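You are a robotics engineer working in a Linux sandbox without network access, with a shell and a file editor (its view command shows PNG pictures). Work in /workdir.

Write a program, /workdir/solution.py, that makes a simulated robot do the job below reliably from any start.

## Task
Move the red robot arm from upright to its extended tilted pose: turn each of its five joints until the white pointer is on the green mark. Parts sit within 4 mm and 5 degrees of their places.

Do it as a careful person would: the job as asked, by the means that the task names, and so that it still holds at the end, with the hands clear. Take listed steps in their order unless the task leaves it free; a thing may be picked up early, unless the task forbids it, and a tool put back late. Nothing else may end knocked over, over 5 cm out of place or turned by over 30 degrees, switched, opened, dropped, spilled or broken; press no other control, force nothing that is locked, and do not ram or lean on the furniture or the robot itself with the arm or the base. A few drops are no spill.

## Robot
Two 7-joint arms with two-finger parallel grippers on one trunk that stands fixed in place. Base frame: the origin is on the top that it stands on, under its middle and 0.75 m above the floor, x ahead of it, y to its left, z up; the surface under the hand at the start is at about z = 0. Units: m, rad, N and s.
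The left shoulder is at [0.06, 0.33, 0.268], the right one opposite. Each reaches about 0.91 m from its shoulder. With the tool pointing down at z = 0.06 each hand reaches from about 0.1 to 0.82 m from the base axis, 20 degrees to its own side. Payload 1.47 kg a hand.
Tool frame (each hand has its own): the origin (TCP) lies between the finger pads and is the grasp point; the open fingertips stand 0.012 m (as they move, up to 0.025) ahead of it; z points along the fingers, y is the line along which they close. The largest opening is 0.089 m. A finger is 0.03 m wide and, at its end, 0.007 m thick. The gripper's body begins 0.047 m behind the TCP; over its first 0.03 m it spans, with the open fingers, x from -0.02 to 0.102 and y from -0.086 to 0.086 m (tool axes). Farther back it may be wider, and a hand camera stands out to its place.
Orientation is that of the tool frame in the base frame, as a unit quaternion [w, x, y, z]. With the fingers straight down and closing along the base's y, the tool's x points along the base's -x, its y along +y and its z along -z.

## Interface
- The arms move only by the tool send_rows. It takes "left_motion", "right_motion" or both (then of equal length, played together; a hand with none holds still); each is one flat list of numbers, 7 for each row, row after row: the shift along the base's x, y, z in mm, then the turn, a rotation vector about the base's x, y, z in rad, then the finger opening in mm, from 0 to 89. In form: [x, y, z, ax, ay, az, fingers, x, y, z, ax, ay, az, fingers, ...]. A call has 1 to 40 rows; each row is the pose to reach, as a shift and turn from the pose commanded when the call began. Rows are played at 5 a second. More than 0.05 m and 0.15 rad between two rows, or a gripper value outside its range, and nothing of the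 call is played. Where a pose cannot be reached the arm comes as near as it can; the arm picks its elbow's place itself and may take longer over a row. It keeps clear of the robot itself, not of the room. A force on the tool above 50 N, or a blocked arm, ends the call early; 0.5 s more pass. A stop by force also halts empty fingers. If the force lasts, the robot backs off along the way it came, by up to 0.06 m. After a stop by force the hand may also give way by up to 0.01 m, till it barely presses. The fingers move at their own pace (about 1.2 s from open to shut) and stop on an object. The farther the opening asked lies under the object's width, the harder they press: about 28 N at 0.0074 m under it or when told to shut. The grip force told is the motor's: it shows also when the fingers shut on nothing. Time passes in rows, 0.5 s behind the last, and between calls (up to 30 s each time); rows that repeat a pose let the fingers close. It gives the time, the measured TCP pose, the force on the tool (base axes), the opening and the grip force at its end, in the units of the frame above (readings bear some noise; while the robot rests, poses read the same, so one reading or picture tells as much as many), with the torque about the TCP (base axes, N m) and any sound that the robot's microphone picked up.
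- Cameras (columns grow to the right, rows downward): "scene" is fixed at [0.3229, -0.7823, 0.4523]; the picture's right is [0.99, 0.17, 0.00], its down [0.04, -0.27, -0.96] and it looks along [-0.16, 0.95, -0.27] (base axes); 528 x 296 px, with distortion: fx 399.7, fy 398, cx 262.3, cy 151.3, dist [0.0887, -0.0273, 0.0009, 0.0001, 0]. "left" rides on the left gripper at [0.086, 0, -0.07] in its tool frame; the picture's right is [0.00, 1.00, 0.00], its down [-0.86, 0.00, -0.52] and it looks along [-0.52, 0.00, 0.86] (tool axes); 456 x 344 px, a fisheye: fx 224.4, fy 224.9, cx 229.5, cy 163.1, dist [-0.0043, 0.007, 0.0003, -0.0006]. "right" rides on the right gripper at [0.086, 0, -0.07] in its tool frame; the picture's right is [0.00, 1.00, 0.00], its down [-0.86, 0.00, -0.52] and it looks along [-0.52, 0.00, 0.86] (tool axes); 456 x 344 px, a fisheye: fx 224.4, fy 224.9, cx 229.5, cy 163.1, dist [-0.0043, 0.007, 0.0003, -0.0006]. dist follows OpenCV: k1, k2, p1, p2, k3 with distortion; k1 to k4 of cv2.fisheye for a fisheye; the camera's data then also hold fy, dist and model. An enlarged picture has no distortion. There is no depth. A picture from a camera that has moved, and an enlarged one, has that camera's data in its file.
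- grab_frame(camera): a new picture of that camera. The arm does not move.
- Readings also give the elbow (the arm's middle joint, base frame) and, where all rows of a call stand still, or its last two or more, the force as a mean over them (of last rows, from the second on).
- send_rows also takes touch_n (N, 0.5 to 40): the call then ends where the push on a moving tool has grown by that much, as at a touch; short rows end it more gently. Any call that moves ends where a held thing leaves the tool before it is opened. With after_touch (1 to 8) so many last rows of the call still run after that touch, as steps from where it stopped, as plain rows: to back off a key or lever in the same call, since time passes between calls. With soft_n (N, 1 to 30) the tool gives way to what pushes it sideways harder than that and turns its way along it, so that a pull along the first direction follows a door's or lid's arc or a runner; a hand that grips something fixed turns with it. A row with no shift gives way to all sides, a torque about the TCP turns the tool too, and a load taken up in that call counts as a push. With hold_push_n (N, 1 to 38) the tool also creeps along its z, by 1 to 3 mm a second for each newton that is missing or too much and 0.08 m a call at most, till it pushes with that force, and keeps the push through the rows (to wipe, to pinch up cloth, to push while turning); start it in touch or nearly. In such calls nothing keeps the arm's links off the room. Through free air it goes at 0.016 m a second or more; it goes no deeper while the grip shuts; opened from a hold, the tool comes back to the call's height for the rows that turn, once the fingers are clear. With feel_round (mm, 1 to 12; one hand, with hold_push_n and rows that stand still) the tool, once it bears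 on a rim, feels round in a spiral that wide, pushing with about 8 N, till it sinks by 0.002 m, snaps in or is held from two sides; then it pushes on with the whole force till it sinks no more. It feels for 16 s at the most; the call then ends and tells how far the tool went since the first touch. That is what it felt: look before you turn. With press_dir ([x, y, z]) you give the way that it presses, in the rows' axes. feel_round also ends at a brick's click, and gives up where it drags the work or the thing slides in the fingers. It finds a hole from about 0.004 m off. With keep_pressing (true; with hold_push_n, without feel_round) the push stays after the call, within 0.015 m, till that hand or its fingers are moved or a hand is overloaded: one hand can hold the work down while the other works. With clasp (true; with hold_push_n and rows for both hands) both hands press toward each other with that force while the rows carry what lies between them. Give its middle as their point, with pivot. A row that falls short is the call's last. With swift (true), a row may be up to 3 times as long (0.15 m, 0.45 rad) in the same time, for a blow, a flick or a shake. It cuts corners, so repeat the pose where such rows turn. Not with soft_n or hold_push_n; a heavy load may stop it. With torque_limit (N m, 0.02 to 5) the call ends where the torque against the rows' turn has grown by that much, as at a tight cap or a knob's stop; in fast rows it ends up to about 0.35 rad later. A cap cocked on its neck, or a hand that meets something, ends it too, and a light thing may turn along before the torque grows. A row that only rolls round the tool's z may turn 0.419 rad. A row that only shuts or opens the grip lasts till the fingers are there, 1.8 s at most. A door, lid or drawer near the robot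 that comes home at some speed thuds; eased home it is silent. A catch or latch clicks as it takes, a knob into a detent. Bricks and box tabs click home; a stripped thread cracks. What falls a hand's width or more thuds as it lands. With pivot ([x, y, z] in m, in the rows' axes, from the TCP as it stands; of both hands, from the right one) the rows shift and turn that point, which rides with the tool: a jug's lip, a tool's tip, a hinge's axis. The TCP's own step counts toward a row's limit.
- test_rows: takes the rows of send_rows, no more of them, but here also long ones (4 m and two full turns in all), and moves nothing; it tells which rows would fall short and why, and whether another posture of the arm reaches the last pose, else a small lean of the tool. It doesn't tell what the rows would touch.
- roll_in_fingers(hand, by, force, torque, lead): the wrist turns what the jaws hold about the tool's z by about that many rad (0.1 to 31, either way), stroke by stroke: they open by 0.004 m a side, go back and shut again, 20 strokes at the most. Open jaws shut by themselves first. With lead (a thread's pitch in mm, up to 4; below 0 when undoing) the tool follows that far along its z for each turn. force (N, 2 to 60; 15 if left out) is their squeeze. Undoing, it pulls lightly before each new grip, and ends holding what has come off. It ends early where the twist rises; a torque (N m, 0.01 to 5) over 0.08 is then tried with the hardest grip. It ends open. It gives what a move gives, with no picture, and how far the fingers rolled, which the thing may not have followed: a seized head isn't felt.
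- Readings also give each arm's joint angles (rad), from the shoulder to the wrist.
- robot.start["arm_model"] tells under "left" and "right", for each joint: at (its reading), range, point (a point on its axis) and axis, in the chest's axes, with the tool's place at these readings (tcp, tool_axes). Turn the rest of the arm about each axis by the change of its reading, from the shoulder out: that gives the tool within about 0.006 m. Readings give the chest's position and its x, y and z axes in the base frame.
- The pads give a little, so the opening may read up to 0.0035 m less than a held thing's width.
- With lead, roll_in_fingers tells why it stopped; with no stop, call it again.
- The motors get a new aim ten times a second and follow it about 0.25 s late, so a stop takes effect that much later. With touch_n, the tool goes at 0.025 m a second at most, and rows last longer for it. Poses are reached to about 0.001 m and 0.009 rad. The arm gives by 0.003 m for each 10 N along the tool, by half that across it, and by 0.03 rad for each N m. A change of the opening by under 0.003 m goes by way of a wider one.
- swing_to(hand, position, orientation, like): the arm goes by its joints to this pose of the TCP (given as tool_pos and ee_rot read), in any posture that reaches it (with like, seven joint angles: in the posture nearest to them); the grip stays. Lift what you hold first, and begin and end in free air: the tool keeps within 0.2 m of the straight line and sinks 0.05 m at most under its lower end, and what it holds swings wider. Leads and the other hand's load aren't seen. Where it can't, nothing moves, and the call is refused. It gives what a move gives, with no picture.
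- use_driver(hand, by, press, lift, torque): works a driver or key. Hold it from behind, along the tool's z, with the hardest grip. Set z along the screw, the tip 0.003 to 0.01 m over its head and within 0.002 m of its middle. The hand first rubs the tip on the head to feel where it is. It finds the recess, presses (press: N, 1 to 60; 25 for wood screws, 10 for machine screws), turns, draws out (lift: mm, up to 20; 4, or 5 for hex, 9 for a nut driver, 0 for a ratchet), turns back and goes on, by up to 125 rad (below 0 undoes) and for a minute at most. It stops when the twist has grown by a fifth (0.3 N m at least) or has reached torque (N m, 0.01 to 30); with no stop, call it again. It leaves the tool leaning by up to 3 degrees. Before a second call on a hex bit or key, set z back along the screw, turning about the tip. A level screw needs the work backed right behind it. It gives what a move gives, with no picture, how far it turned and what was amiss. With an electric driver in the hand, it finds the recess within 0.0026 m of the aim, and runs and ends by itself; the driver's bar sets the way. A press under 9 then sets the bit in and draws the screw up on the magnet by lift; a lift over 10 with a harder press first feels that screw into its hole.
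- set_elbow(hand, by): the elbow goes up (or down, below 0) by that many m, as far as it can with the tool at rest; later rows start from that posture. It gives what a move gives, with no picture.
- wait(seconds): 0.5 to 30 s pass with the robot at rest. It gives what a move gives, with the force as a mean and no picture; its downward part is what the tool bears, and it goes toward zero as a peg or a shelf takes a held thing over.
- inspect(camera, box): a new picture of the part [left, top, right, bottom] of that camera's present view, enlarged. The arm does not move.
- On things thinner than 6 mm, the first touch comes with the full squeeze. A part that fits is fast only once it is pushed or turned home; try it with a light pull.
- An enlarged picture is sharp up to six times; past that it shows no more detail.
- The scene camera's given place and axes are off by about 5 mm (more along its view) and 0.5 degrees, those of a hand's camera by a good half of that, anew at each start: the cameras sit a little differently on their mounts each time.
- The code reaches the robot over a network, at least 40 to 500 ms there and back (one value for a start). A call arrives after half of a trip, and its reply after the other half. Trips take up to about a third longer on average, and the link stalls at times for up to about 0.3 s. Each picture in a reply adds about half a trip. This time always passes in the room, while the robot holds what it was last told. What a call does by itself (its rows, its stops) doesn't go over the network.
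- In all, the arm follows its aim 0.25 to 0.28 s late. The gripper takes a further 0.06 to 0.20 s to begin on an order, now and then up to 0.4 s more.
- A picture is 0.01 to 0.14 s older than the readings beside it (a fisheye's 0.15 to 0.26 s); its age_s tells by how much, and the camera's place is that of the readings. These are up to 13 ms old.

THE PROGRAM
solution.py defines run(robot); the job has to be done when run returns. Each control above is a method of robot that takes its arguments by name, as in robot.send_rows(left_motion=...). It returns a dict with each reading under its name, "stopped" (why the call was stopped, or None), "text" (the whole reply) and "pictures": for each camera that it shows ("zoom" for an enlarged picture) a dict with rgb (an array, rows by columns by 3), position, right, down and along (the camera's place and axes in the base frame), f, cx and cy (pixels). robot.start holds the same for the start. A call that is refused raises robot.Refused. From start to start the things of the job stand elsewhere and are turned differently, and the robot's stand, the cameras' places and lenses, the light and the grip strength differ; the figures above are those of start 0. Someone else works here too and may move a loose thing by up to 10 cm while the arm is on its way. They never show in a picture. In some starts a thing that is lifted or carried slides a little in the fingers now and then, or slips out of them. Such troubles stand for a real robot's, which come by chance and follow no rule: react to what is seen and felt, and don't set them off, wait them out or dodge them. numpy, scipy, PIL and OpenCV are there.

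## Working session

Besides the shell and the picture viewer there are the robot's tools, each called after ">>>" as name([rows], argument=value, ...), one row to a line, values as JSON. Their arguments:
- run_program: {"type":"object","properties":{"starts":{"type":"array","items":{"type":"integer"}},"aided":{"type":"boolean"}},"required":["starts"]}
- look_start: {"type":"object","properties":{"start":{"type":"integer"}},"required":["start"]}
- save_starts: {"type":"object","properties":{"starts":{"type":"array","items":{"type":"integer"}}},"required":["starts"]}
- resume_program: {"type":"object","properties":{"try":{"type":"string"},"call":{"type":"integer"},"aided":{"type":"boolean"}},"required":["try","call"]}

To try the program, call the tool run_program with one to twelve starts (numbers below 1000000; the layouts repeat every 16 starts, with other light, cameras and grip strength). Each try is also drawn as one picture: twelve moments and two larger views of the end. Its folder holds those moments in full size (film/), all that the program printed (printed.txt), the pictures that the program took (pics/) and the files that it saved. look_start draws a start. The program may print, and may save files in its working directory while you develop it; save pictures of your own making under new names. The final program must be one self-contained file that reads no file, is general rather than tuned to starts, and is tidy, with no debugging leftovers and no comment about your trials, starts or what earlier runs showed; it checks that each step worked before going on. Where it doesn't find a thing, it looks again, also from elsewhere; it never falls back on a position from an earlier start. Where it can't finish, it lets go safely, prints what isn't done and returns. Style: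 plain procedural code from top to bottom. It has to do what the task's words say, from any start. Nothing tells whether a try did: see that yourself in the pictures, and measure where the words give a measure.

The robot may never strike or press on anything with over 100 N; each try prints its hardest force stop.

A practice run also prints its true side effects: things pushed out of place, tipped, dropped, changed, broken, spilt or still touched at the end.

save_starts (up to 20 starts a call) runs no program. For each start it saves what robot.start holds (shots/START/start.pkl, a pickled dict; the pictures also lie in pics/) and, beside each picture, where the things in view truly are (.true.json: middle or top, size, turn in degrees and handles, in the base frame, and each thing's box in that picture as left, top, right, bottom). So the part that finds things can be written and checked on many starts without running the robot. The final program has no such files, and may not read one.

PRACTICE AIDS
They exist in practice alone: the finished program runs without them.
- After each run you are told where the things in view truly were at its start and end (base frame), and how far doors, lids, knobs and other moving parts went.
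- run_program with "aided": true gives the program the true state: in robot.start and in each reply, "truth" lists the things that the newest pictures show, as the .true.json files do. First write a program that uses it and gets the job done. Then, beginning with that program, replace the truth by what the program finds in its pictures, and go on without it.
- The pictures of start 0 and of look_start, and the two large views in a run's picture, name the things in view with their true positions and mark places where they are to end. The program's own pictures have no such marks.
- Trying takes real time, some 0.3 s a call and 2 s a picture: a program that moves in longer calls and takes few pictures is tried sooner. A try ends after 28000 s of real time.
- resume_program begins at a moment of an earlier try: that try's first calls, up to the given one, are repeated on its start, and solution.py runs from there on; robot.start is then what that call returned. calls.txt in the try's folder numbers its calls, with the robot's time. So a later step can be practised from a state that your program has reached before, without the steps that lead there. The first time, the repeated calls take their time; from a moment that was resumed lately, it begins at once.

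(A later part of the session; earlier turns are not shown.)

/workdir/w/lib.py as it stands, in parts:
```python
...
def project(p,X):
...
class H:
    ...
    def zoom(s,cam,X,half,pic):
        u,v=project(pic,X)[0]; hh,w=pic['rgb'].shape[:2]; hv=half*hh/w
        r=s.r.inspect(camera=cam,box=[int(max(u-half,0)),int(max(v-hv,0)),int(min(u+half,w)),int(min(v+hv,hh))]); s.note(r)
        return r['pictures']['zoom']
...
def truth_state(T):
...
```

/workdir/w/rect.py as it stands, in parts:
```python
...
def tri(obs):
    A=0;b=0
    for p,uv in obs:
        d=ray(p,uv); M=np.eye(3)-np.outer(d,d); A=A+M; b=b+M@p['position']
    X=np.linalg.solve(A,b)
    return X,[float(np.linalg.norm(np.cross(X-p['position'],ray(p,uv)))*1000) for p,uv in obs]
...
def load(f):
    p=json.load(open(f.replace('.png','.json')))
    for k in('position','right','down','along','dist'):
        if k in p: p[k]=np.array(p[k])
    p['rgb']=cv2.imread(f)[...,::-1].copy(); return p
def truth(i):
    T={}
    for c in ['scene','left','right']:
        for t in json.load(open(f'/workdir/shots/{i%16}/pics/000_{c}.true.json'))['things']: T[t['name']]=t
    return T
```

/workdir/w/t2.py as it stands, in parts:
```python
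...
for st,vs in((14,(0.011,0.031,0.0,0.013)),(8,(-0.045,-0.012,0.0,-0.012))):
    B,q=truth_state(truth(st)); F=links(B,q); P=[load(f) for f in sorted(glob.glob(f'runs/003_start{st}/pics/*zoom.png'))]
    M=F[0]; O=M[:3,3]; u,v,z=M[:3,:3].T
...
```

View /workdir/w/m.png

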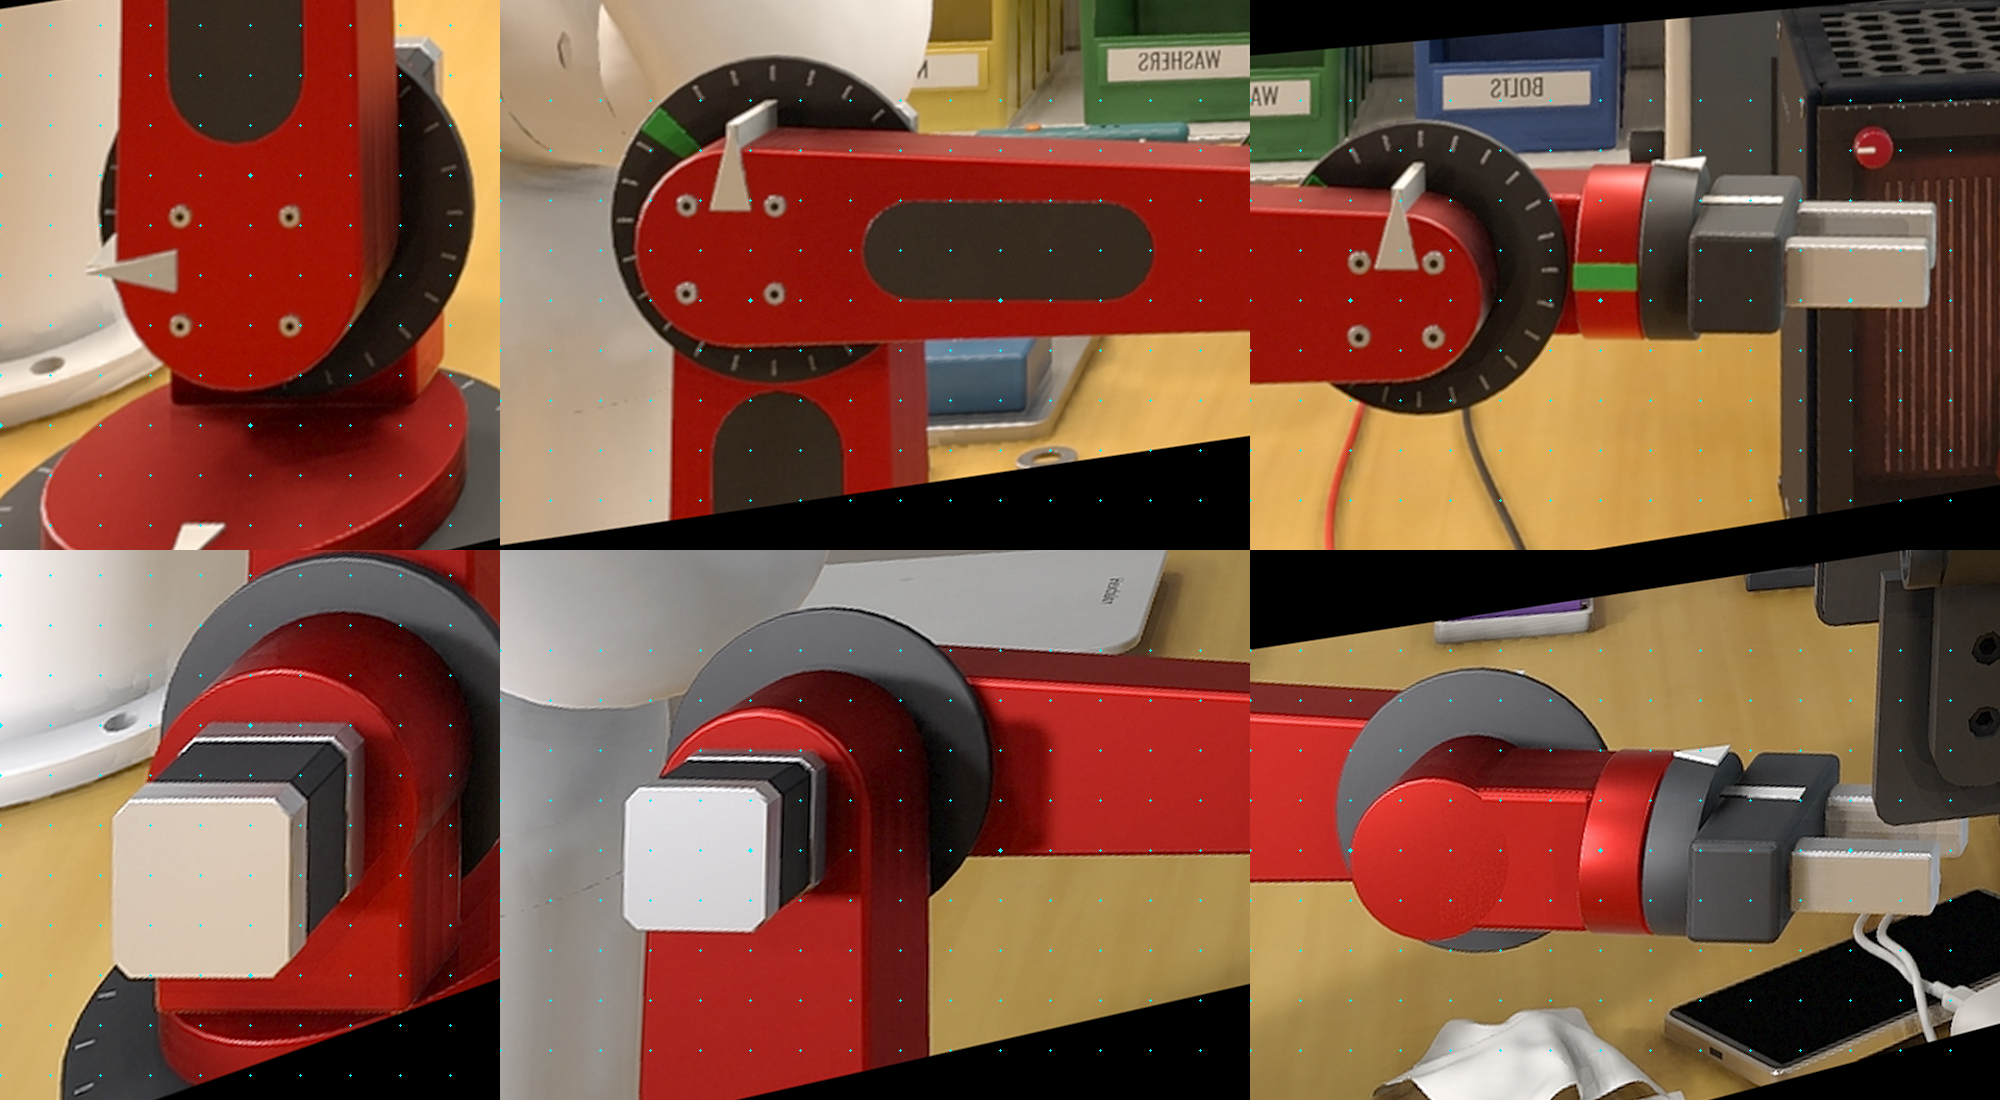

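```bash
cd /workdir; cat > w/see.py <<'E'
import numpy as np, cv2
from scipy.spatial import ConvexHull
from scipy.spatial.transform import Rotation

NONE, RED, DARK, GREY, LIGHT, WHITE, GREEN = range(7)
BASE, TURRET, UPPER, FORE, WRIST, CLAW = range(6)

DIM = dict(pa=85, pb=75, pr=12, pt=10, cr=54, dr=55, d0=67, d1=70, tr=40, t1=80, kr=25, k0=-30, k1=-14.5, sm=18, sm0=-52,
           sd=35, sd0=-14.5, sd1=-12.5, ur0=24, ur1=21, u0=-12, u1=12, em=14.5, em0=-30, ed=32, ed0=12, ed1=14,
           fr0=19, fr1=16, f0=14, f1=32, wd=28, wd0=12, wd1=14, wr=16, w0=-12, wh=14, cy0=32, cyr=17, fl=10, flr=17,
           b1=28, bv=22, bz=10, g1=56, gv0=8, gv1=16, gz=7, uw=13, us0=38, us1=82, fw=10, fs0=36, fs1=75,
           p0=8, p1=26, pw=4, sp0=11, sp1=30, wp0=6, wp1=23, tp0=27, tp1=46)


def rot(vector):
    return Rotation.from_rotvec(vector).as_matrix()


def frame(turn=(0, 0, 0), shift=(0, 0, 0)):
    pose = np.eye(4)
    pose[:3, :3], pose[:3, 3] = rot(turn), shift
    return pose


def carry(pose, points):
    return points @ pose[:3, :3].T + pose[:3, 3]


def prism(link, colour, axis, low, high, circles):
    angles = np.radians(np.arange(0, 360, 10))
    dots = np.concatenate([np.c_[a + r * np.cos(angles), b + r * np.sin(angles)] if r else [[a, b]] for a, b, r in circles]) / 1000
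    outline = dots[ConvexHull(dots).vertices]
    axes = np.eye(3)[[k for k in range(3) if k != axis] + [axis]]
    sides = np.roll(outline, -1, 0) - outline
    lengths = np.linalg.norm(sides, axis=1)
    sides = sides / lengths[:, None]
    normals = np.c_[sides[:, 1], -sides[:, 0]]
    low, high = low / 1000, high / 1000
    return dict(link=link, colour=colour, outline=outline @ axes[:2], axis=axes[2], low=low, high=high, sides=sides @ axes[:2], lengths=lengths,
                normals=np.r_[normals @ axes[:2], [axes[2], -axes[2]]], offsets=np.r_[(normals * outline).sum(1), high, -low])


def box(a, b, r=0, at=(0, 0)):
    return [(at[0] + i * (a - r), at[1] + j * (b - r), r) for i in (-1, 1) for j in (-1, 1)]


def build(D):
    g = type('g', (), D)
    return [
        prism(BASE, GREY, 2, 0, g.pt, box(g.pa, g.pb, g.pr)),
        prism(BASE, GREY, 2, g.pt, g.d0, [(0, 0, g.cr)]),
        prism(BASE, DARK, 2, g.d0, g.d1, [(0, 0, g.dr)]),
        prism(TURRET, RED, 2, g.d1, g.t1, [(0, 0, g.tr)]),
        prism(TURRET, RED, 1, g.k0, g.k1, [(0, 125, g.kr), (-g.kr, g.t1, 0), (g.kr, g.t1, 0)]),
        prism(TURRET, LIGHT, 1, g.sm0, g.k0, box(g.sm, g.sm, 3, (0, 125))),
        prism(TURRET, DARK, 1, g.sd0, g.sd1, [(0, 125, g.sd)]),
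        prism(UPPER, RED, 1, g.u0, g.u1, [(0, 0, g.ur0), (0, 130, g.ur1)]),
        prism(UPPER, DARK, 1, g.u1, g.u1 + .3, [(0, g.us0, g.uw), (0, g.us1, g.uw)]),
        prism(UPPER, LIGHT, 1, g.em0, g.u0, box(g.em, g.em, 3, (0, 130))),
        prism(UPPER, DARK, 1, g.ed0, g.ed1, [(0, 130, g.ed)]),
        prism(FORE, RED, 1, g.f0, g.f1, [(0, 0, g.fr0), (120, 0, g.fr1)]),
        prism(FORE, DARK, 1, g.f1, g.f1 + .3, [(g.fs0, 0, g.fw), (g.fs1, 0, g.fw)]),
        prism(WRIST, DARK, 1, g.wd0, g.wd1, [(0, 0, g.wd)]),
        prism(WRIST, RED, 1, g.w0, g.wd0, [(0, 0, g.wr)]),
        prism(WRIST, RED, 1, g.w0, g.wd0, [(0, -g.wh, 0), (0, g.wh, 0), (g.cy0, -g.wh, 0), (g.cy0, g.wh, 0)]),
        prism(WRIST, RED, 0, g.cy0, 44, [(0, 0, g.cyr)]),
        prism(CLAW, DARK, 0, 0, g.fl, [(0, 0, g.flr)]),
        prism(CLAW, DARK, 0, g.fl, g.b1, box(g.bv, g.bz, 2)),
        prism(CLAW, LIGHT, 0, g.b1, g.g1, box((g.gv1 - g.gv0) / 2, g.gz, 0, ((g.gv0 + g.gv1) / 2, 0))),
        prism(CLAW, LIGHT, 0, g.b1, g.g1, box((g.gv1 - g.gv0) / 2, g.gz, 0, (-(g.gv0 + g.gv1) / 2, 0))),
        prism(TURRET, WHITE, 2, g.t1, g.t1 + 1, [(-g.pw, g.tp0, 0), (g.pw, g.tp0, 0), (0, g.tp1, 0)]),
        prism(UPPER, WHITE, 1, g.u1, g.u1 + 1, [(-g.sp0, -g.pw, 0), (-g.sp0, g.pw, 0), (-g.sp1, 0, 0)]),
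        prism(FORE, WHITE, 1, g.f1, g.f1 + 1, [(-g.pw, g.p0, 0), (g.pw, g.p0, 0), (0, g.p1, 0)]),
        prism(FORE, WHITE, 1, g.f1, g.f1 + 1, [(120 - g.pw, g.wp0, 0), (120 + g.pw, g.wp0, 0), (120, g.wp1, 0)]),
        prism(CLAW, WHITE, 2, g.bz, g.bz + .4, box((g.b1 - g.fl) / 2 - 1, 1.5, 0, ((g.b1 + g.fl) / 2, 0))),
        prism(CLAW, WHITE, 2, g.flr - .5, g.flr + .5, [(0, 0, 0), (10, -4, 0), (10, 4, 0)]),
    ]


def link_frames(x):
    frames = [frame((x[3], x[4], 0), x[:3]) @ frame((0, 0, x[5]))]
    for angle, axis, shift in zip(x[6:11], [(0, 0, 1), (0, -1, 0), (0, -1, 0), (0, -1, 0), (-1, 0, 0)], [(0, 0, 0), (0, 0, .125), (0, 0, .13), (.12, 0, 0), (.044, 0, 0)]):
        frames.append(frames[-1] @ frame(np.array(axis) * angle, shift))
    return np.array(frames)


def camera_frame(view, x):
    pose = np.eye(4)
    pose[:3] = np.c_[view['right'], view['down'], view['along'], view['position']]
    k = view['slot']
    return pose @ frame(x[k + 3:k + 6], x[k:k + 3])


def pixels(view, local):
    x, y, z = local[..., 0], local[..., 1], local[..., 2]
    k = view.get('dist')
    if view.get('model') == 'fisheye':
        r = np.hypot(x, y) + 1e-9
        t = np.arctan2(r, z)
        scale = t * (1 + k[0] * t ** 2 + k[1] * t ** 4 + k[2] * t ** 6 + k[3] * t ** 8) / r
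    else:
        scale = 1 / np.maximum(z, 1e-3)
        if k is not None:
            r2 = np.minimum((x * x + y * y) * scale ** 2, 1.5)
            scale = scale * (1 + k[0] * r2 + k[1] * r2 ** 2)
    return np.stack([view['cx'] + view['f'] * x * scale, view['cy'] + view.get('fy', view['f']) * y * scale], -1)


def cast(parts, frames, eye, points):
    rays = points - eye
    depth, colour = np.full(len(rays), np.inf), np.zeros(len(rays), int)
    for part in parts:
        pose = frames[part['link']]
        normals = part['normals'] @ pose[:3, :3].T
        gap = part['offsets'] - normals @ (eye - pose[:3, 3])
        rate = rays @ normals.T + 1e-12
        t = gap / rate
        enter, leave = np.where(rate < 0, t, 0).max(1), np.where(rate > 0, t, np.inf).min(1)
        hit = (enter < leave) & (enter < depth)
        depth[hit], colour[hit] = enter[hit], part['colour']
    return depth, colour


def edge_points(parts, frames, eye, step, fixed=None):
    spots, ways, links, ids = [], [], [], []
    for n, part in enumerate(parts):
        pose = frames[part['link']]
        front = part['normals'] @ ((eye - pose[:3, 3]) @ pose[:3, :3]) > part['offsets']
        walls = front[:-2]
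        ends = np.r_[0, np.cumsum(part['lengths'])]
        along = np.arange(step / 2, ends[-1], step)
        side = np.searchsorted(ends, along) - 1
        rim = part['outline'][side] + part['sides'][side] * (along - ends[side])[:, None]
        found = [(rim[keep] + level * part['axis'], part['sides'][side][keep])
                 for level, keep in ((part['high'], walls[side] | front[-2]), (part['low'], walls[side] != front[-1]))] if front[-2] else \
                [(rim[keep] + level * part['axis'], part['sides'][side][keep])
                 for level, keep in ((part['low'], walls[side] | front[-1]), (part['high'], walls[side] != front[-2]))]
        levels = np.arange(part['low'] + step / 2, part['high'] - step / 4, step)[:, None] * part['axis']
        found += [(corner + levels, np.tile(part['axis'], (len(levels), 1))) for corner in part['outline'][walls != np.roll(walls, 1)]]
        for spot, way in found:
            spots.append(spot), ways.append(way), links.append(np.full(len(spot), part['link'])), ids.append(np.full(len(spot), n))
    return np.concatenate(spots), np.concatenate(ways), np.concatenate(links), np.concatenate(ids)


def placed(frames, links, spots):
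    return np.einsum('nij,nj->ni', frames[links, :3, :3], spots) + frames[links, :3, 3]


def sample(image, uv):
    uv = uv.astype(np.float32)
    return cv2.remap(image, uv[..., 0], uv[..., 1], cv2.INTER_LINEAR, borderMode=cv2.BORDER_REPLICATE)


def redness(rgb):
    return np.clip(((rgb[..., 0] - rgb[..., 1:].max(-1)) / (rgb[..., 0] + 12) - .38) / .17, 0, 1)


def greenness(rgb):
    return np.clip(((rgb[..., 1] - rgb[..., ::2].max(-1)) / (rgb[..., 1] + 15) - .12) / .15, 0, 1)


def likeness(rgb, colour):
    red = redness(rgb)
    plain = np.clip((.55 - np.ptp(rgb, axis=-1) / (rgb.max(-1) + 20)) / .15, 0, 1)
    return np.choose(np.minimum(colour, 2)[:, None], [1 - red, red, np.where(colour[:, None] == GREEN, greenness(rgb), plain)])


def match_edges(parts, view, x, reach, step=.003):
    frames, camera = link_frames(x), camera_frame(view, x)
    eye, into = camera[:3, 3], np.linalg.inv(camera)
    spots, ways, links, ids = edge_points(parts, frames, eye, step)
    points = placed(frames, links, spots)
    uv = pixels(view, carry(into, points))
    height, width = view['rgb'].shape[:2]
    keep = (uv > 4).all(1) & (uv < [width - 5, height - 5]).all(1)
    keep[keep] = cast(parts, frames, eye, points[keep])[0] > .995
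    spots, ways, links, ids, points, uv = (a[keep] for a in (spots, ways, links, ids, points, uv))
    if not len(spots):
        return None
    ahead = placed(frames, links, spots + ways * 1e-4)
    across = np.cross(ahead - points, points - eye)
    size = np.linalg.norm(points - eye, axis=1) / view['f']
    across *= (size / np.linalg.norm(across, axis=1))[:, None]
    tangent = pixels(view, carry(into, ahead)) - uv
    normal = np.c_[tangent[:, 1], -tangent[:, 0]] / np.linalg.norm(tangent, axis=1)[:, None]
    normal *= np.sign((normal * (pixels(view, carry(into, points + across)) - uv)).sum(1))[:, None]
    far_a, a, b, far_b = (cast(parts, frames, eye, points + k * across)[1] for k in (-2.5, -.3, .3, 2.5))
    thin = (a == WHITE) | (b == WHITE)
    keep = (a != b) & (((a == far_a) & (b == far_b)) | thin)
    if reach > .004:
        keep &= (a == RED) | (b == RED)
    if keep.sum() < 1:
        return None
    spots, links, ids, uv, normal, size, a, b = (v[keep] for v in (spots, links, ids, uv, normal, size, a, b))
    span = int(np.clip(reach / np.median(size), 2.5, 60) * 2)
    steps = np.arange(-span - 5, span + 6) / 2
    line = sample(view['image'], uv[:, None] + steps[:, None] * normal[:, None])
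    jump = np.linalg.norm(line[:, 6:-2] - line[:, 2:-6], axis=2)
    before, after = line[:, :-8], line[:, 8:]
    fits = likeness(before, a) * likeness(after, b)
    shade = np.array([0, 0, -1, 0, 0, 1, 0])
    fits *= (after - before).sum(2) * (shade[b] - shade[a])[:, None] * ((a > RED) & (b > RED))[:, None] >= 0
    peak = (jump[:, 1:-1] >= jump[:, :-2]) & (jump[:, 1:-1] >= jump[:, 2:])
    score = peak * fits[:, 1:-1] * np.minimum(jump[:, 1:-1] / 40, 1) ** .5 * (jump[:, 1:-1] > 10) * (1 - .5 * (steps[5:-5] * 2 / span) ** 2)
    best, rows = score.argmax(1), np.arange(len(score))
    left, middle, right = (jump[rows, best + k] for k in range(3))
    offset = steps[5:-5][best] + .25 * (left - right) / np.minimum(left - 2 * middle + right, -1e-6)
    found = score[rows, best] > .25
    return dict(view=view, spots=spots, links=links, ids=ids, normal=normal, size=size, goal=(uv * normal).sum(1) + offset * found, found=found,
                red=(a == RED) | (b == RED), uv=uv, offset=offset)


def misses(edges, x):
    points = carry(np.linalg.inv(camera_frame(edges['view'], x)), placed(link_frames(x), edges['links'], edges['spots']))
    return (pixels(edges['view'], points) * edges['normal']).sum(1) - edges['goal']


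def fit(parts, views, prior, spread, reaches=(.012, .008, .005, .003, .002, .0015), x=None):
    x, trust = (prior if x is None else x).copy(), np.linalg.inv(spread)
    for reach in reaches:
        matches = [m for m in (match_edges(parts, view, x, reach) for view in views) if m]
        slopes = []
        for m in matches:
            slope, now = np.zeros((len(m['goal']), len(x))), misses(m, x)
            for k in [*range(11), *range(m['view']['slot'], m['view']['slot'] + 6)]:
                slope[:, k] = (misses(m, x + 1e-5 * np.eye(len(x))[k]) - now) / 1e-5
            slopes.append(slope)
        for _ in range(4):
            info, pull = trust.copy(), trust @ (prior - x)
            for m, slope in zip(matches, slopes):
                miss = misses(m, x)
                noise = np.hypot(.5, .0003 / m['size'])
                weight = m['found'] * np.where(m['red'], 1, .5) / (1 + (miss / np.maximum(noise, reach / 4 / m['size'])) ** 2) ** 2 / (4 * noise) ** 2
                info += slope.T @ (slope * weight[:, None])
                pull -= slope.T @ (miss * weight)
            x = x + np.linalg.solve(info, pull)
    return x, np.linalg.inv(info), matches


def prep(pic, slot):
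    return dict(pic, slot=slot, image=cv2.GaussianBlur(pic['rgb'].astype(np.float32), (0, 0), .6))


def draw(m, x, scale=2):
    im = cv2.resize(m['view']['rgb'][..., ::-1], None, fx=scale, fy=scale, interpolation=cv2.INTER_CUBIC)
    miss = misses(m, x)
    uv = pixels(m['view'], carry(np.linalg.inv(camera_frame(m['view'], x)), placed(link_frames(x), m['links'], m['spots'])))
    for p, f, e, s in zip(uv, m['found'], miss, m['size']):
        c = (255, 0, 255) if not f else (255, 255, 0) if abs(e) < np.hypot(.7, .0004 / s) else (0, 255, 255)
        cv2.circle(im, tuple(np.round(((p + .5) * scale - .5) * 8).astype(int)), 10, c, -1, cv2.LINE_AA, 3)
    return im
E
cat > w/t3.py <<'E'
from rect import *
import see,time
from see import *
def x_of(B,q,n=29):
    x=np.zeros(n); x[:3]=B[:3,3]; zz=B[:3,2]; x[3],x[4]=-zz[1],zz[0]; R=rot((x[3],x[4],0)).T@B[:3,:3]; x[5]=np.arctan2(R[1,0],R[0,0]); x[6:11]=np.radians(q); return x
SP=np.diag(np.r_[[.002]*3,[.005]*2,.02,[.01]*5,[.005,.005,.008,.01,.01,.01],[.003]*3,[.006]*3,[.003]*3,[.006]*3]**2)
if __name__=='__main__':
    o,T=pickle.load(open('runs/004_start1/views.pkl','rb'))
    x0=x_of(*truth_state(truth(1)))
    V=[prep(p,17) for i,p in enumerate(o) if i%5>1]
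    t=time.time(); x,P,M=fit(build(DIM),V,x0,SP); print(time.time()-t,(x-x0)*1000,np.sqrt(np.diag(P))*1000)
    cv2.imwrite('w/m.png',np.vstack([np.hstack([draw(M[i],x,1.4) for i in r]) for r in((3,4,8),(9,10,11))]))
E
python w/t3.py
```

```text
6.330224990844727 [ 0.113 -1.064  0.369 -3.109 -2.821 -1.273 -0.634  5.049  0.833 -1.977 -0.623  0.     0.     0.     0.     0.     0.    -0.828  0.139 -8.507  5.146  1.177  0.677  0.     0.     0.     0.     0.
  0.   ] [ 0.486  0.361  0.472  1.899  2.193  4.788  4.6    3.169  2.938  5.407  9.275  5.     5.     8.    10.    10.    10.     0.761  0.677  0.409  1.691  2.381  2.076  3.     3.     3.     6.     6.
  6.   ]
```

View /workdir/w/m.png

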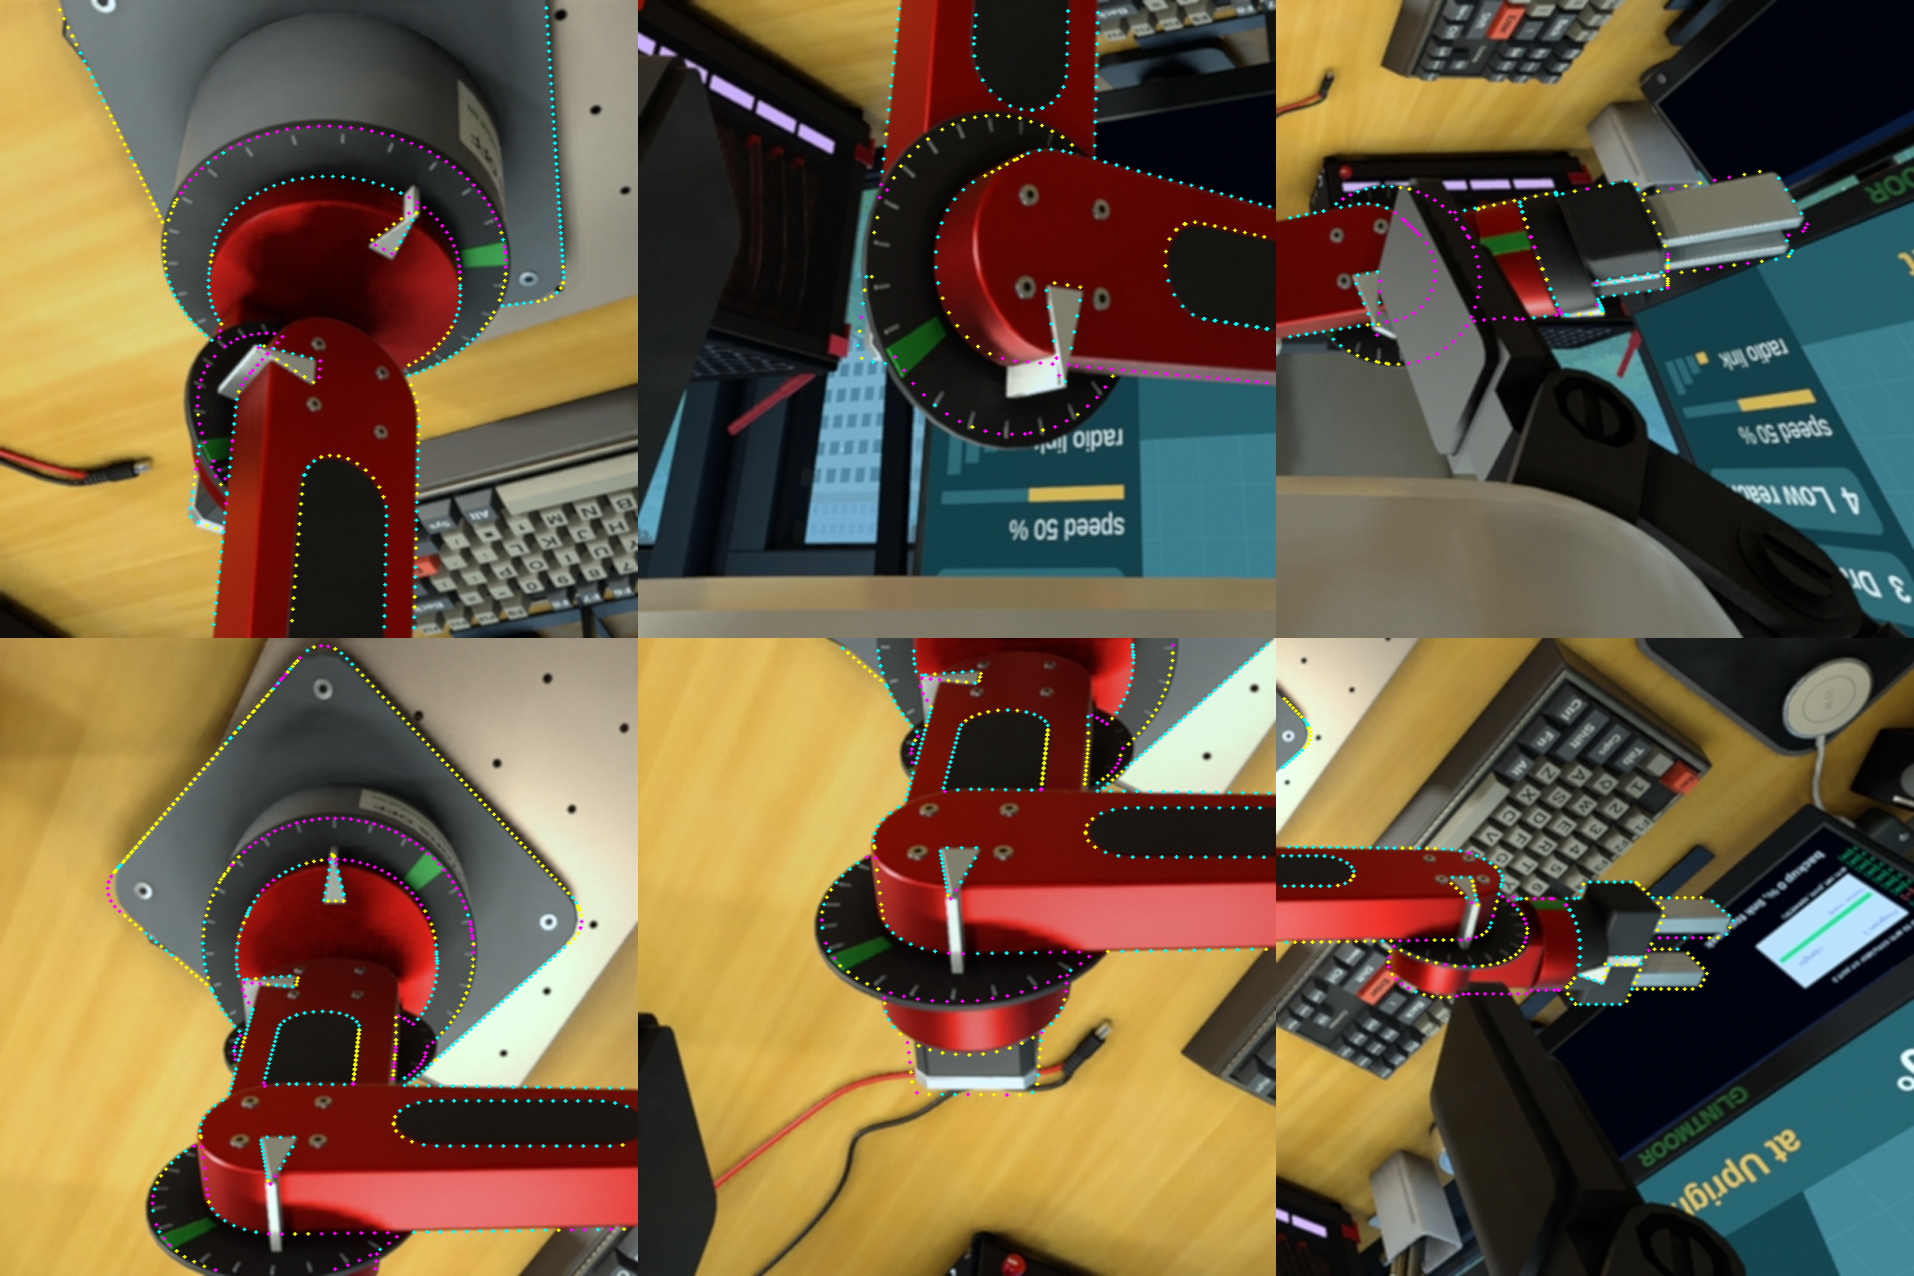

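```bash
cd /workdir; cat > w/dims.py <<'E'
from rect import *
import see,time
from see import *
from t3 import x_of,SP
from scipy.spatial import cKDTree
def fit_dims(sets,D,build,names,its=6,reaches=None):
    xs=[s[1].copy() for s in sets]; D0=dict(D); D=dict(D)
    for it in range(its):
        parts=build(D); reach=(reaches or [.003,.003,.002,.002,.0015,.0015,.001,.001])[it]
        pert=[]
        for n in names:
            pp=build(dict(D,**{n:D[n]+.3})); ch=[i for i in range(len(parts)) if parts[i]['offsets'].shape!=pp[i]['offsets'].shape or abs(parts[i]['offsets']-pp[i]['offsets']).max()>1e-9]
            pert.append((pp,ch))
        nd=len(names); A=np.eye(nd)/2**2; b=np.array([D0[n]-D[n] for n in names])/2**2; tot=[];inl=[]
        for si,(V,x0,sp) in enumerate(sets):
            x,P,M=fit(parts,V,x0,sp,reaches=(.012,.008,.005,.003) if it==0 else (reach,),x=xs[si]); xs[si]=x
            J=[];r=[];w=[]
            for m in M:
                now=misses(m,x); Jx=np.zeros((len(now),len(x)+nd))
                for k in [*range(11),*range(m['view']['slot'],m['view']['slot']+6)]: Jx[:,k]=(misses(m,x+1e-5*np.eye(len(x))[k])-now)/1e-5
                F=link_frames(x); eye=camera_frame(m['view'],x)[:3,3]
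                for k,(pp,ch) in enumerate(pert):
                    sp2=m['spots'].copy()
                    for i in ch:
                        sel=m['ids']==i
                        if not sel.any(): continue
                        s,wy,_,_=edge_points([pp[i]],F,eye,.0004)
                        if len(s)==0: continue
                        d,j=cKDTree(s).query(sp2[sel]); dl=s[j]-sp2[sel]; dl-=wy[j]*(dl*wy[j]).sum(1)[:,None]
                        sp2[sel]+=dl*(d<.0008)[:,None]
                    Jx[:,len(x)+k]=(misses(dict(m,spots=sp2),x)-now)/.3
                noise=np.hypot(.5,.0002/m['size'])
                J.append(Jx); r.append(now); w.append(m['found']/(1+(now/np.maximum(noise,reach/3/m['size']))**2)**2/(2*noise)**2)
                tot+=list(m['found']); inl+=list(m['found']&(abs(now)<noise))
            J=np.vstack(J); r=np.concatenate(r); w=np.concatenate(w); n=len(x)
            H=J.T@(J*w[:,None]); g=-J.T@(r*w); Ti=np.linalg.inv(sp); H[:n,:n]+=Ti; g[:n]+=Ti@(x0-x)
            K=H[n:,:n]@np.linalg.inv(H[:n,:n]); A+=H[n:,n:]-K@H[:n,n:]; b+=g[n:]-K@g[:n]
        d=np.linalg.solve(A,b); sd=np.sqrt(np.diag(np.linalg.inv(A)))
        for n,v in zip(names,d): D[n]+=float(np.clip(v,-1.5,1.5))
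        print(it,'found',np.mean(tot).round(3),'inl',np.mean(inl).round(3),flush=True)
    print(', '.join(f'{n}={D[n]:.1f}({s:.1f})' for n,s in zip(names,sd)))
    return D,xs
if __name__=='__main__':
    o,T=pickle.load(open('runs/004_start1/views.pkl','rb'))
    SP2=SP.copy(); SP2[:11,:11]=np.diag(np.r_[[.0005]*3,[.002]*2,.005,[.001]*5]**2); SP2[19,19]=.01**2
    sets=[([prep(p,17) for i,p in enumerate(o) if i%5>1]+[prep(load(f),11) for f in glob.glob('runs/003_start1/pics/*zoom.png')],x_of(*truth_state(truth(1))),SP2)]
    for st in(8,14): sets.append(([prep(load(f),11) for f in glob.glob(f'runs/003_start{st}/pics/*zoom.png')],x_of(*truth_state(truth(st))),SP2))
    D,xs=fit_dims(sets,dict(DIM,sd=37,ed=33,fs1=75,sd0=-14,k1=-14,d1=71,t1=82),build,list(DIM),8)
    for x,s in zip(xs,sets): print((x-s[1])*1000)
    pickle.dump(D,open('w/D.pkl','wb'))
E
time python w/dims.py
```

```text
0 found 0.911 inl 0.323
1 found 0.916 inl 0.505
2 found 0.904 inl 0.593
3 found 0.903 inl 0.62
4 found 0.887 inl 0.64
5 found 0.887 inl 0.643
6 found 0.873 inl 0.653
7 found 0.876 inl 0.656
pa=84.9(0.1), pb=74.7(0.1), pr=18.1(0.3), pt=11.2(0.2), cr=55.1(0.2), dr=55.9(0.0), d0=65.9(0.1), d1=69.9(0.1), tr=39.6(0.1), t1=82.0(0.1), kr=25.4(0.2), k0=-33.2(0.3), k1=-15.0(0.4), sm=16.6(0.1), sm0=-56.8(0.2), sd=38.8(0.1), sd0=-14.6(0.2), sd1=-12.2(0.2), ur0=24.3(0.1), ur1=21.2(0.1), u0=-10.8(0.2), u1=11.1(0.1), em=13.5(0.1), em0=-29.1(0.2), ed=33.8(0.1), ed0=11.3(0.2), ed1=13.0(0.2), fr0=19.7(0.1), fr1=15.6(0.1), f0=14.6(0.1), f1=32.3(0.1), wd=28.6(0.1), wd0=11.0(0.2), wd1=13.5(0.3), wr=15.7(0.1), w0=-10.8(0.3), wh=13.4(0.2), cy0=31.6(0.3), cyr=16.9(0.1), fl=9.6(0.2), flr=17.0(0.1), b1=28.2(0.1), bv=21.0(0.3), bz=10.4(0.1), g1=55.7(0.1), gv0=9.2(0.2), gv1=15.9(0.2), gz=5.9(0.1), uw=13.5(0.0), us0=39.0(0.1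), us1=80.5(0.1), fw=9.7(0.0), fs0=36.3(0.1), fs1=74.6(0.1), p0=8.0(0.1), p1=26.4(0.7), pw=4.1(0.1), sp0=12.0(0.2), sp1=30.2(0.9), wp0=6.0(0.2), wp1=22.1(0.9), tp0=26.1(0.2), tp1=45.4(0.8)
[-0.232 -0.244  0.388 -0.586 -0.724 -0.605 -0.015  0.054  0.148  0.096  0.007  6.079 -2.29   1.998  4.957  2.491  4.043  0.701 -0.985 -8.144  1.608 -2.952 -1.11   0.     0.     0.     0.     0.
  0.   ]
[-0.     0.012  0.018 -0.374  0.079  0.555  0.031 -0.005 -0.027  0.001  0.002 -0.276  2.166 -0.95   1.701  2.523 -2.466  0.     0.     0.     0.     0.     0.     0.     0.     0.     0.     0.
  0.   ]
[-0.022 -0.009  0.035  0.258 -0.292  0.7    0.013  0.121  0.072  0.007 -0.    -1.83   3.742 -0.956 -3.195 -1.212 -2.728  0.     0.     0.     0.     0.     0.     0.     0.     0.     0.     0.
  0.   ]
real	0m37.691s
user	0m40.033s
sys	0m0.348s
```

```bash
cd /workdir; cat > w/kin.py <<'E'
import numpy as np
from see import rot, frame, carry
def arm_model(start, hand):
    m = start['arm_model'][hand]
    chest, axes = np.array(start['chest position']), np.array(start['chest axes']).T
    tool = np.eye(4)
    tool[:3] = np.c_[axes @ np.array(m['tool_axes']).T, axes @ m['tcp'] + chest]
    axis = np.array(m['axis']) @ axes.T
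    return dict(at=np.array(m['at']), range=np.array(m['range']), point=np.array(m['point']) @ axes.T + chest, axis=axis / np.linalg.norm(axis, axis=1)[:, None], tool=tool)
def chain(arm, q):
    pose, poses = np.tile(np.eye(4), (len(q), 1, 1)), []
    for k in range(7):
        step = np.tile(np.eye(4), (len(q), 1, 1))
        step[:, :3, :3] = rot((q[:, k:k + 1] - arm['at'][k]) * arm['axis'][k])
        step[:, :3, 3] = arm['point'][k] - step[:, :3, :3] @ arm['point'][k]
        pose = pose @ step
        poses.append(pose)
    return np.stack(poses, 1)
E
cat > w/t4.py <<'E'
from rect import *
from kin import *
s=pickle.load(open('shots/0/start.pkl','rb'))
for h in('left','right'):
    a=arm_model(s,h); P=chain(a,np.zeros((1,7)))[0]
    for k in range(7): print(h,k,carry(P[k],a['point'][k]),P[k][:3,:3]@a['axis'][k])
    print(P[6]@a['tool'])
ims=[]
for st in(4,7,9,12,2,14):
    s=pickle.load(open(f'shots/{st}/start.pkl','rb')); p=s['pictures']['scene']
    im=cv2.resize(p['rgb'][...,::-1],None,fx=1.8,fy=1.8,interpolation=cv2.INTER_CUBIC)
    def dot(X,c,r=None):
        uv=(project(p,X)[0]+.5)*1.8; z=(np.array(X)-p['position'])@p['along']
        if z>.1: cv2.circle(im,tuple(uv.astype(int)),2 if r is None else int(r/z*p['f']*1.8),c,-1 if r is None else 1)
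    for z in np.arange(0,.6,.05):
        for x in(0,-.05,-.1): dot([x,0,z],(0,255,255) if x==0 else (255,255,0))
    for h in('left','right'):
        a=arm_model(s,h)
        for z in(.05,.1,.15): dot(a['point'][0]*[1,1,0]+[0,0,z],(0,255,0),.045)
        for t in(-.05,0,.05): dot(a['point'][1]+t*a['axis'][1],(0,0,255) if t>0 else (0,255,0),.05)
        for k in(2,3,4,6): dot(a['point'][k],(255,0,255),.045)
    ims.append(im)
cv2.imwrite('w/m.png',np.vstack([np.hstack(ims[i:i+2]) for i in(0,2,4)]))
E
python w/t4.py
```

```text
left 0 [0.06  0.33  0.268] [ 0.  0. -1.]
left 1 [0.06  0.33  0.268] [0. 1. 0.]
left 2 [0.06  0.33  0.561] [-0.  0. -1.]
left 3 [0.113 0.33  0.561] [0. 1. 0.]
left 4 [0.035 0.33  0.903] [-0. -0. -1.]
left 5 [0.035 0.33  0.903] [0. 1. 0.]
left 6 [-0.041  0.33   1.   ] [-0.  0. -1.]
[[-1.    -0.     0.    -0.041]
 [ 0.    -1.    -0.     0.33 ]
 [ 0.    -0.     1.     1.15 ]
 [ 0.     0.     0.     1.   ]]
right 0 [ 0.06  -0.33   0.268] [0. 0. 1.]
right 1 [ 0.06  -0.33   0.268] [0. 1. 0.]
right 2 [ 0.06  -0.33   0.561] [0. 0. 1.]
right 3 [ 0.112 -0.33   0.561] [0. 1. 0.]
right 4 [ 0.035 -0.33   0.903] [ 0. -0.  1.]
right 5 [ 0.035 -0.33   0.903] [0. 1. 0.]
right 6 [-0.041 -0.33   1.   ] [ 0. -0.  1.]
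[[-1.    -0.     0.    -0.041]
 [ 0.    -1.    -0.    -0.33 ]
 [ 0.    -0.     1.     1.15 ]
 [ 0.     0.     0.     1.   ]]
```

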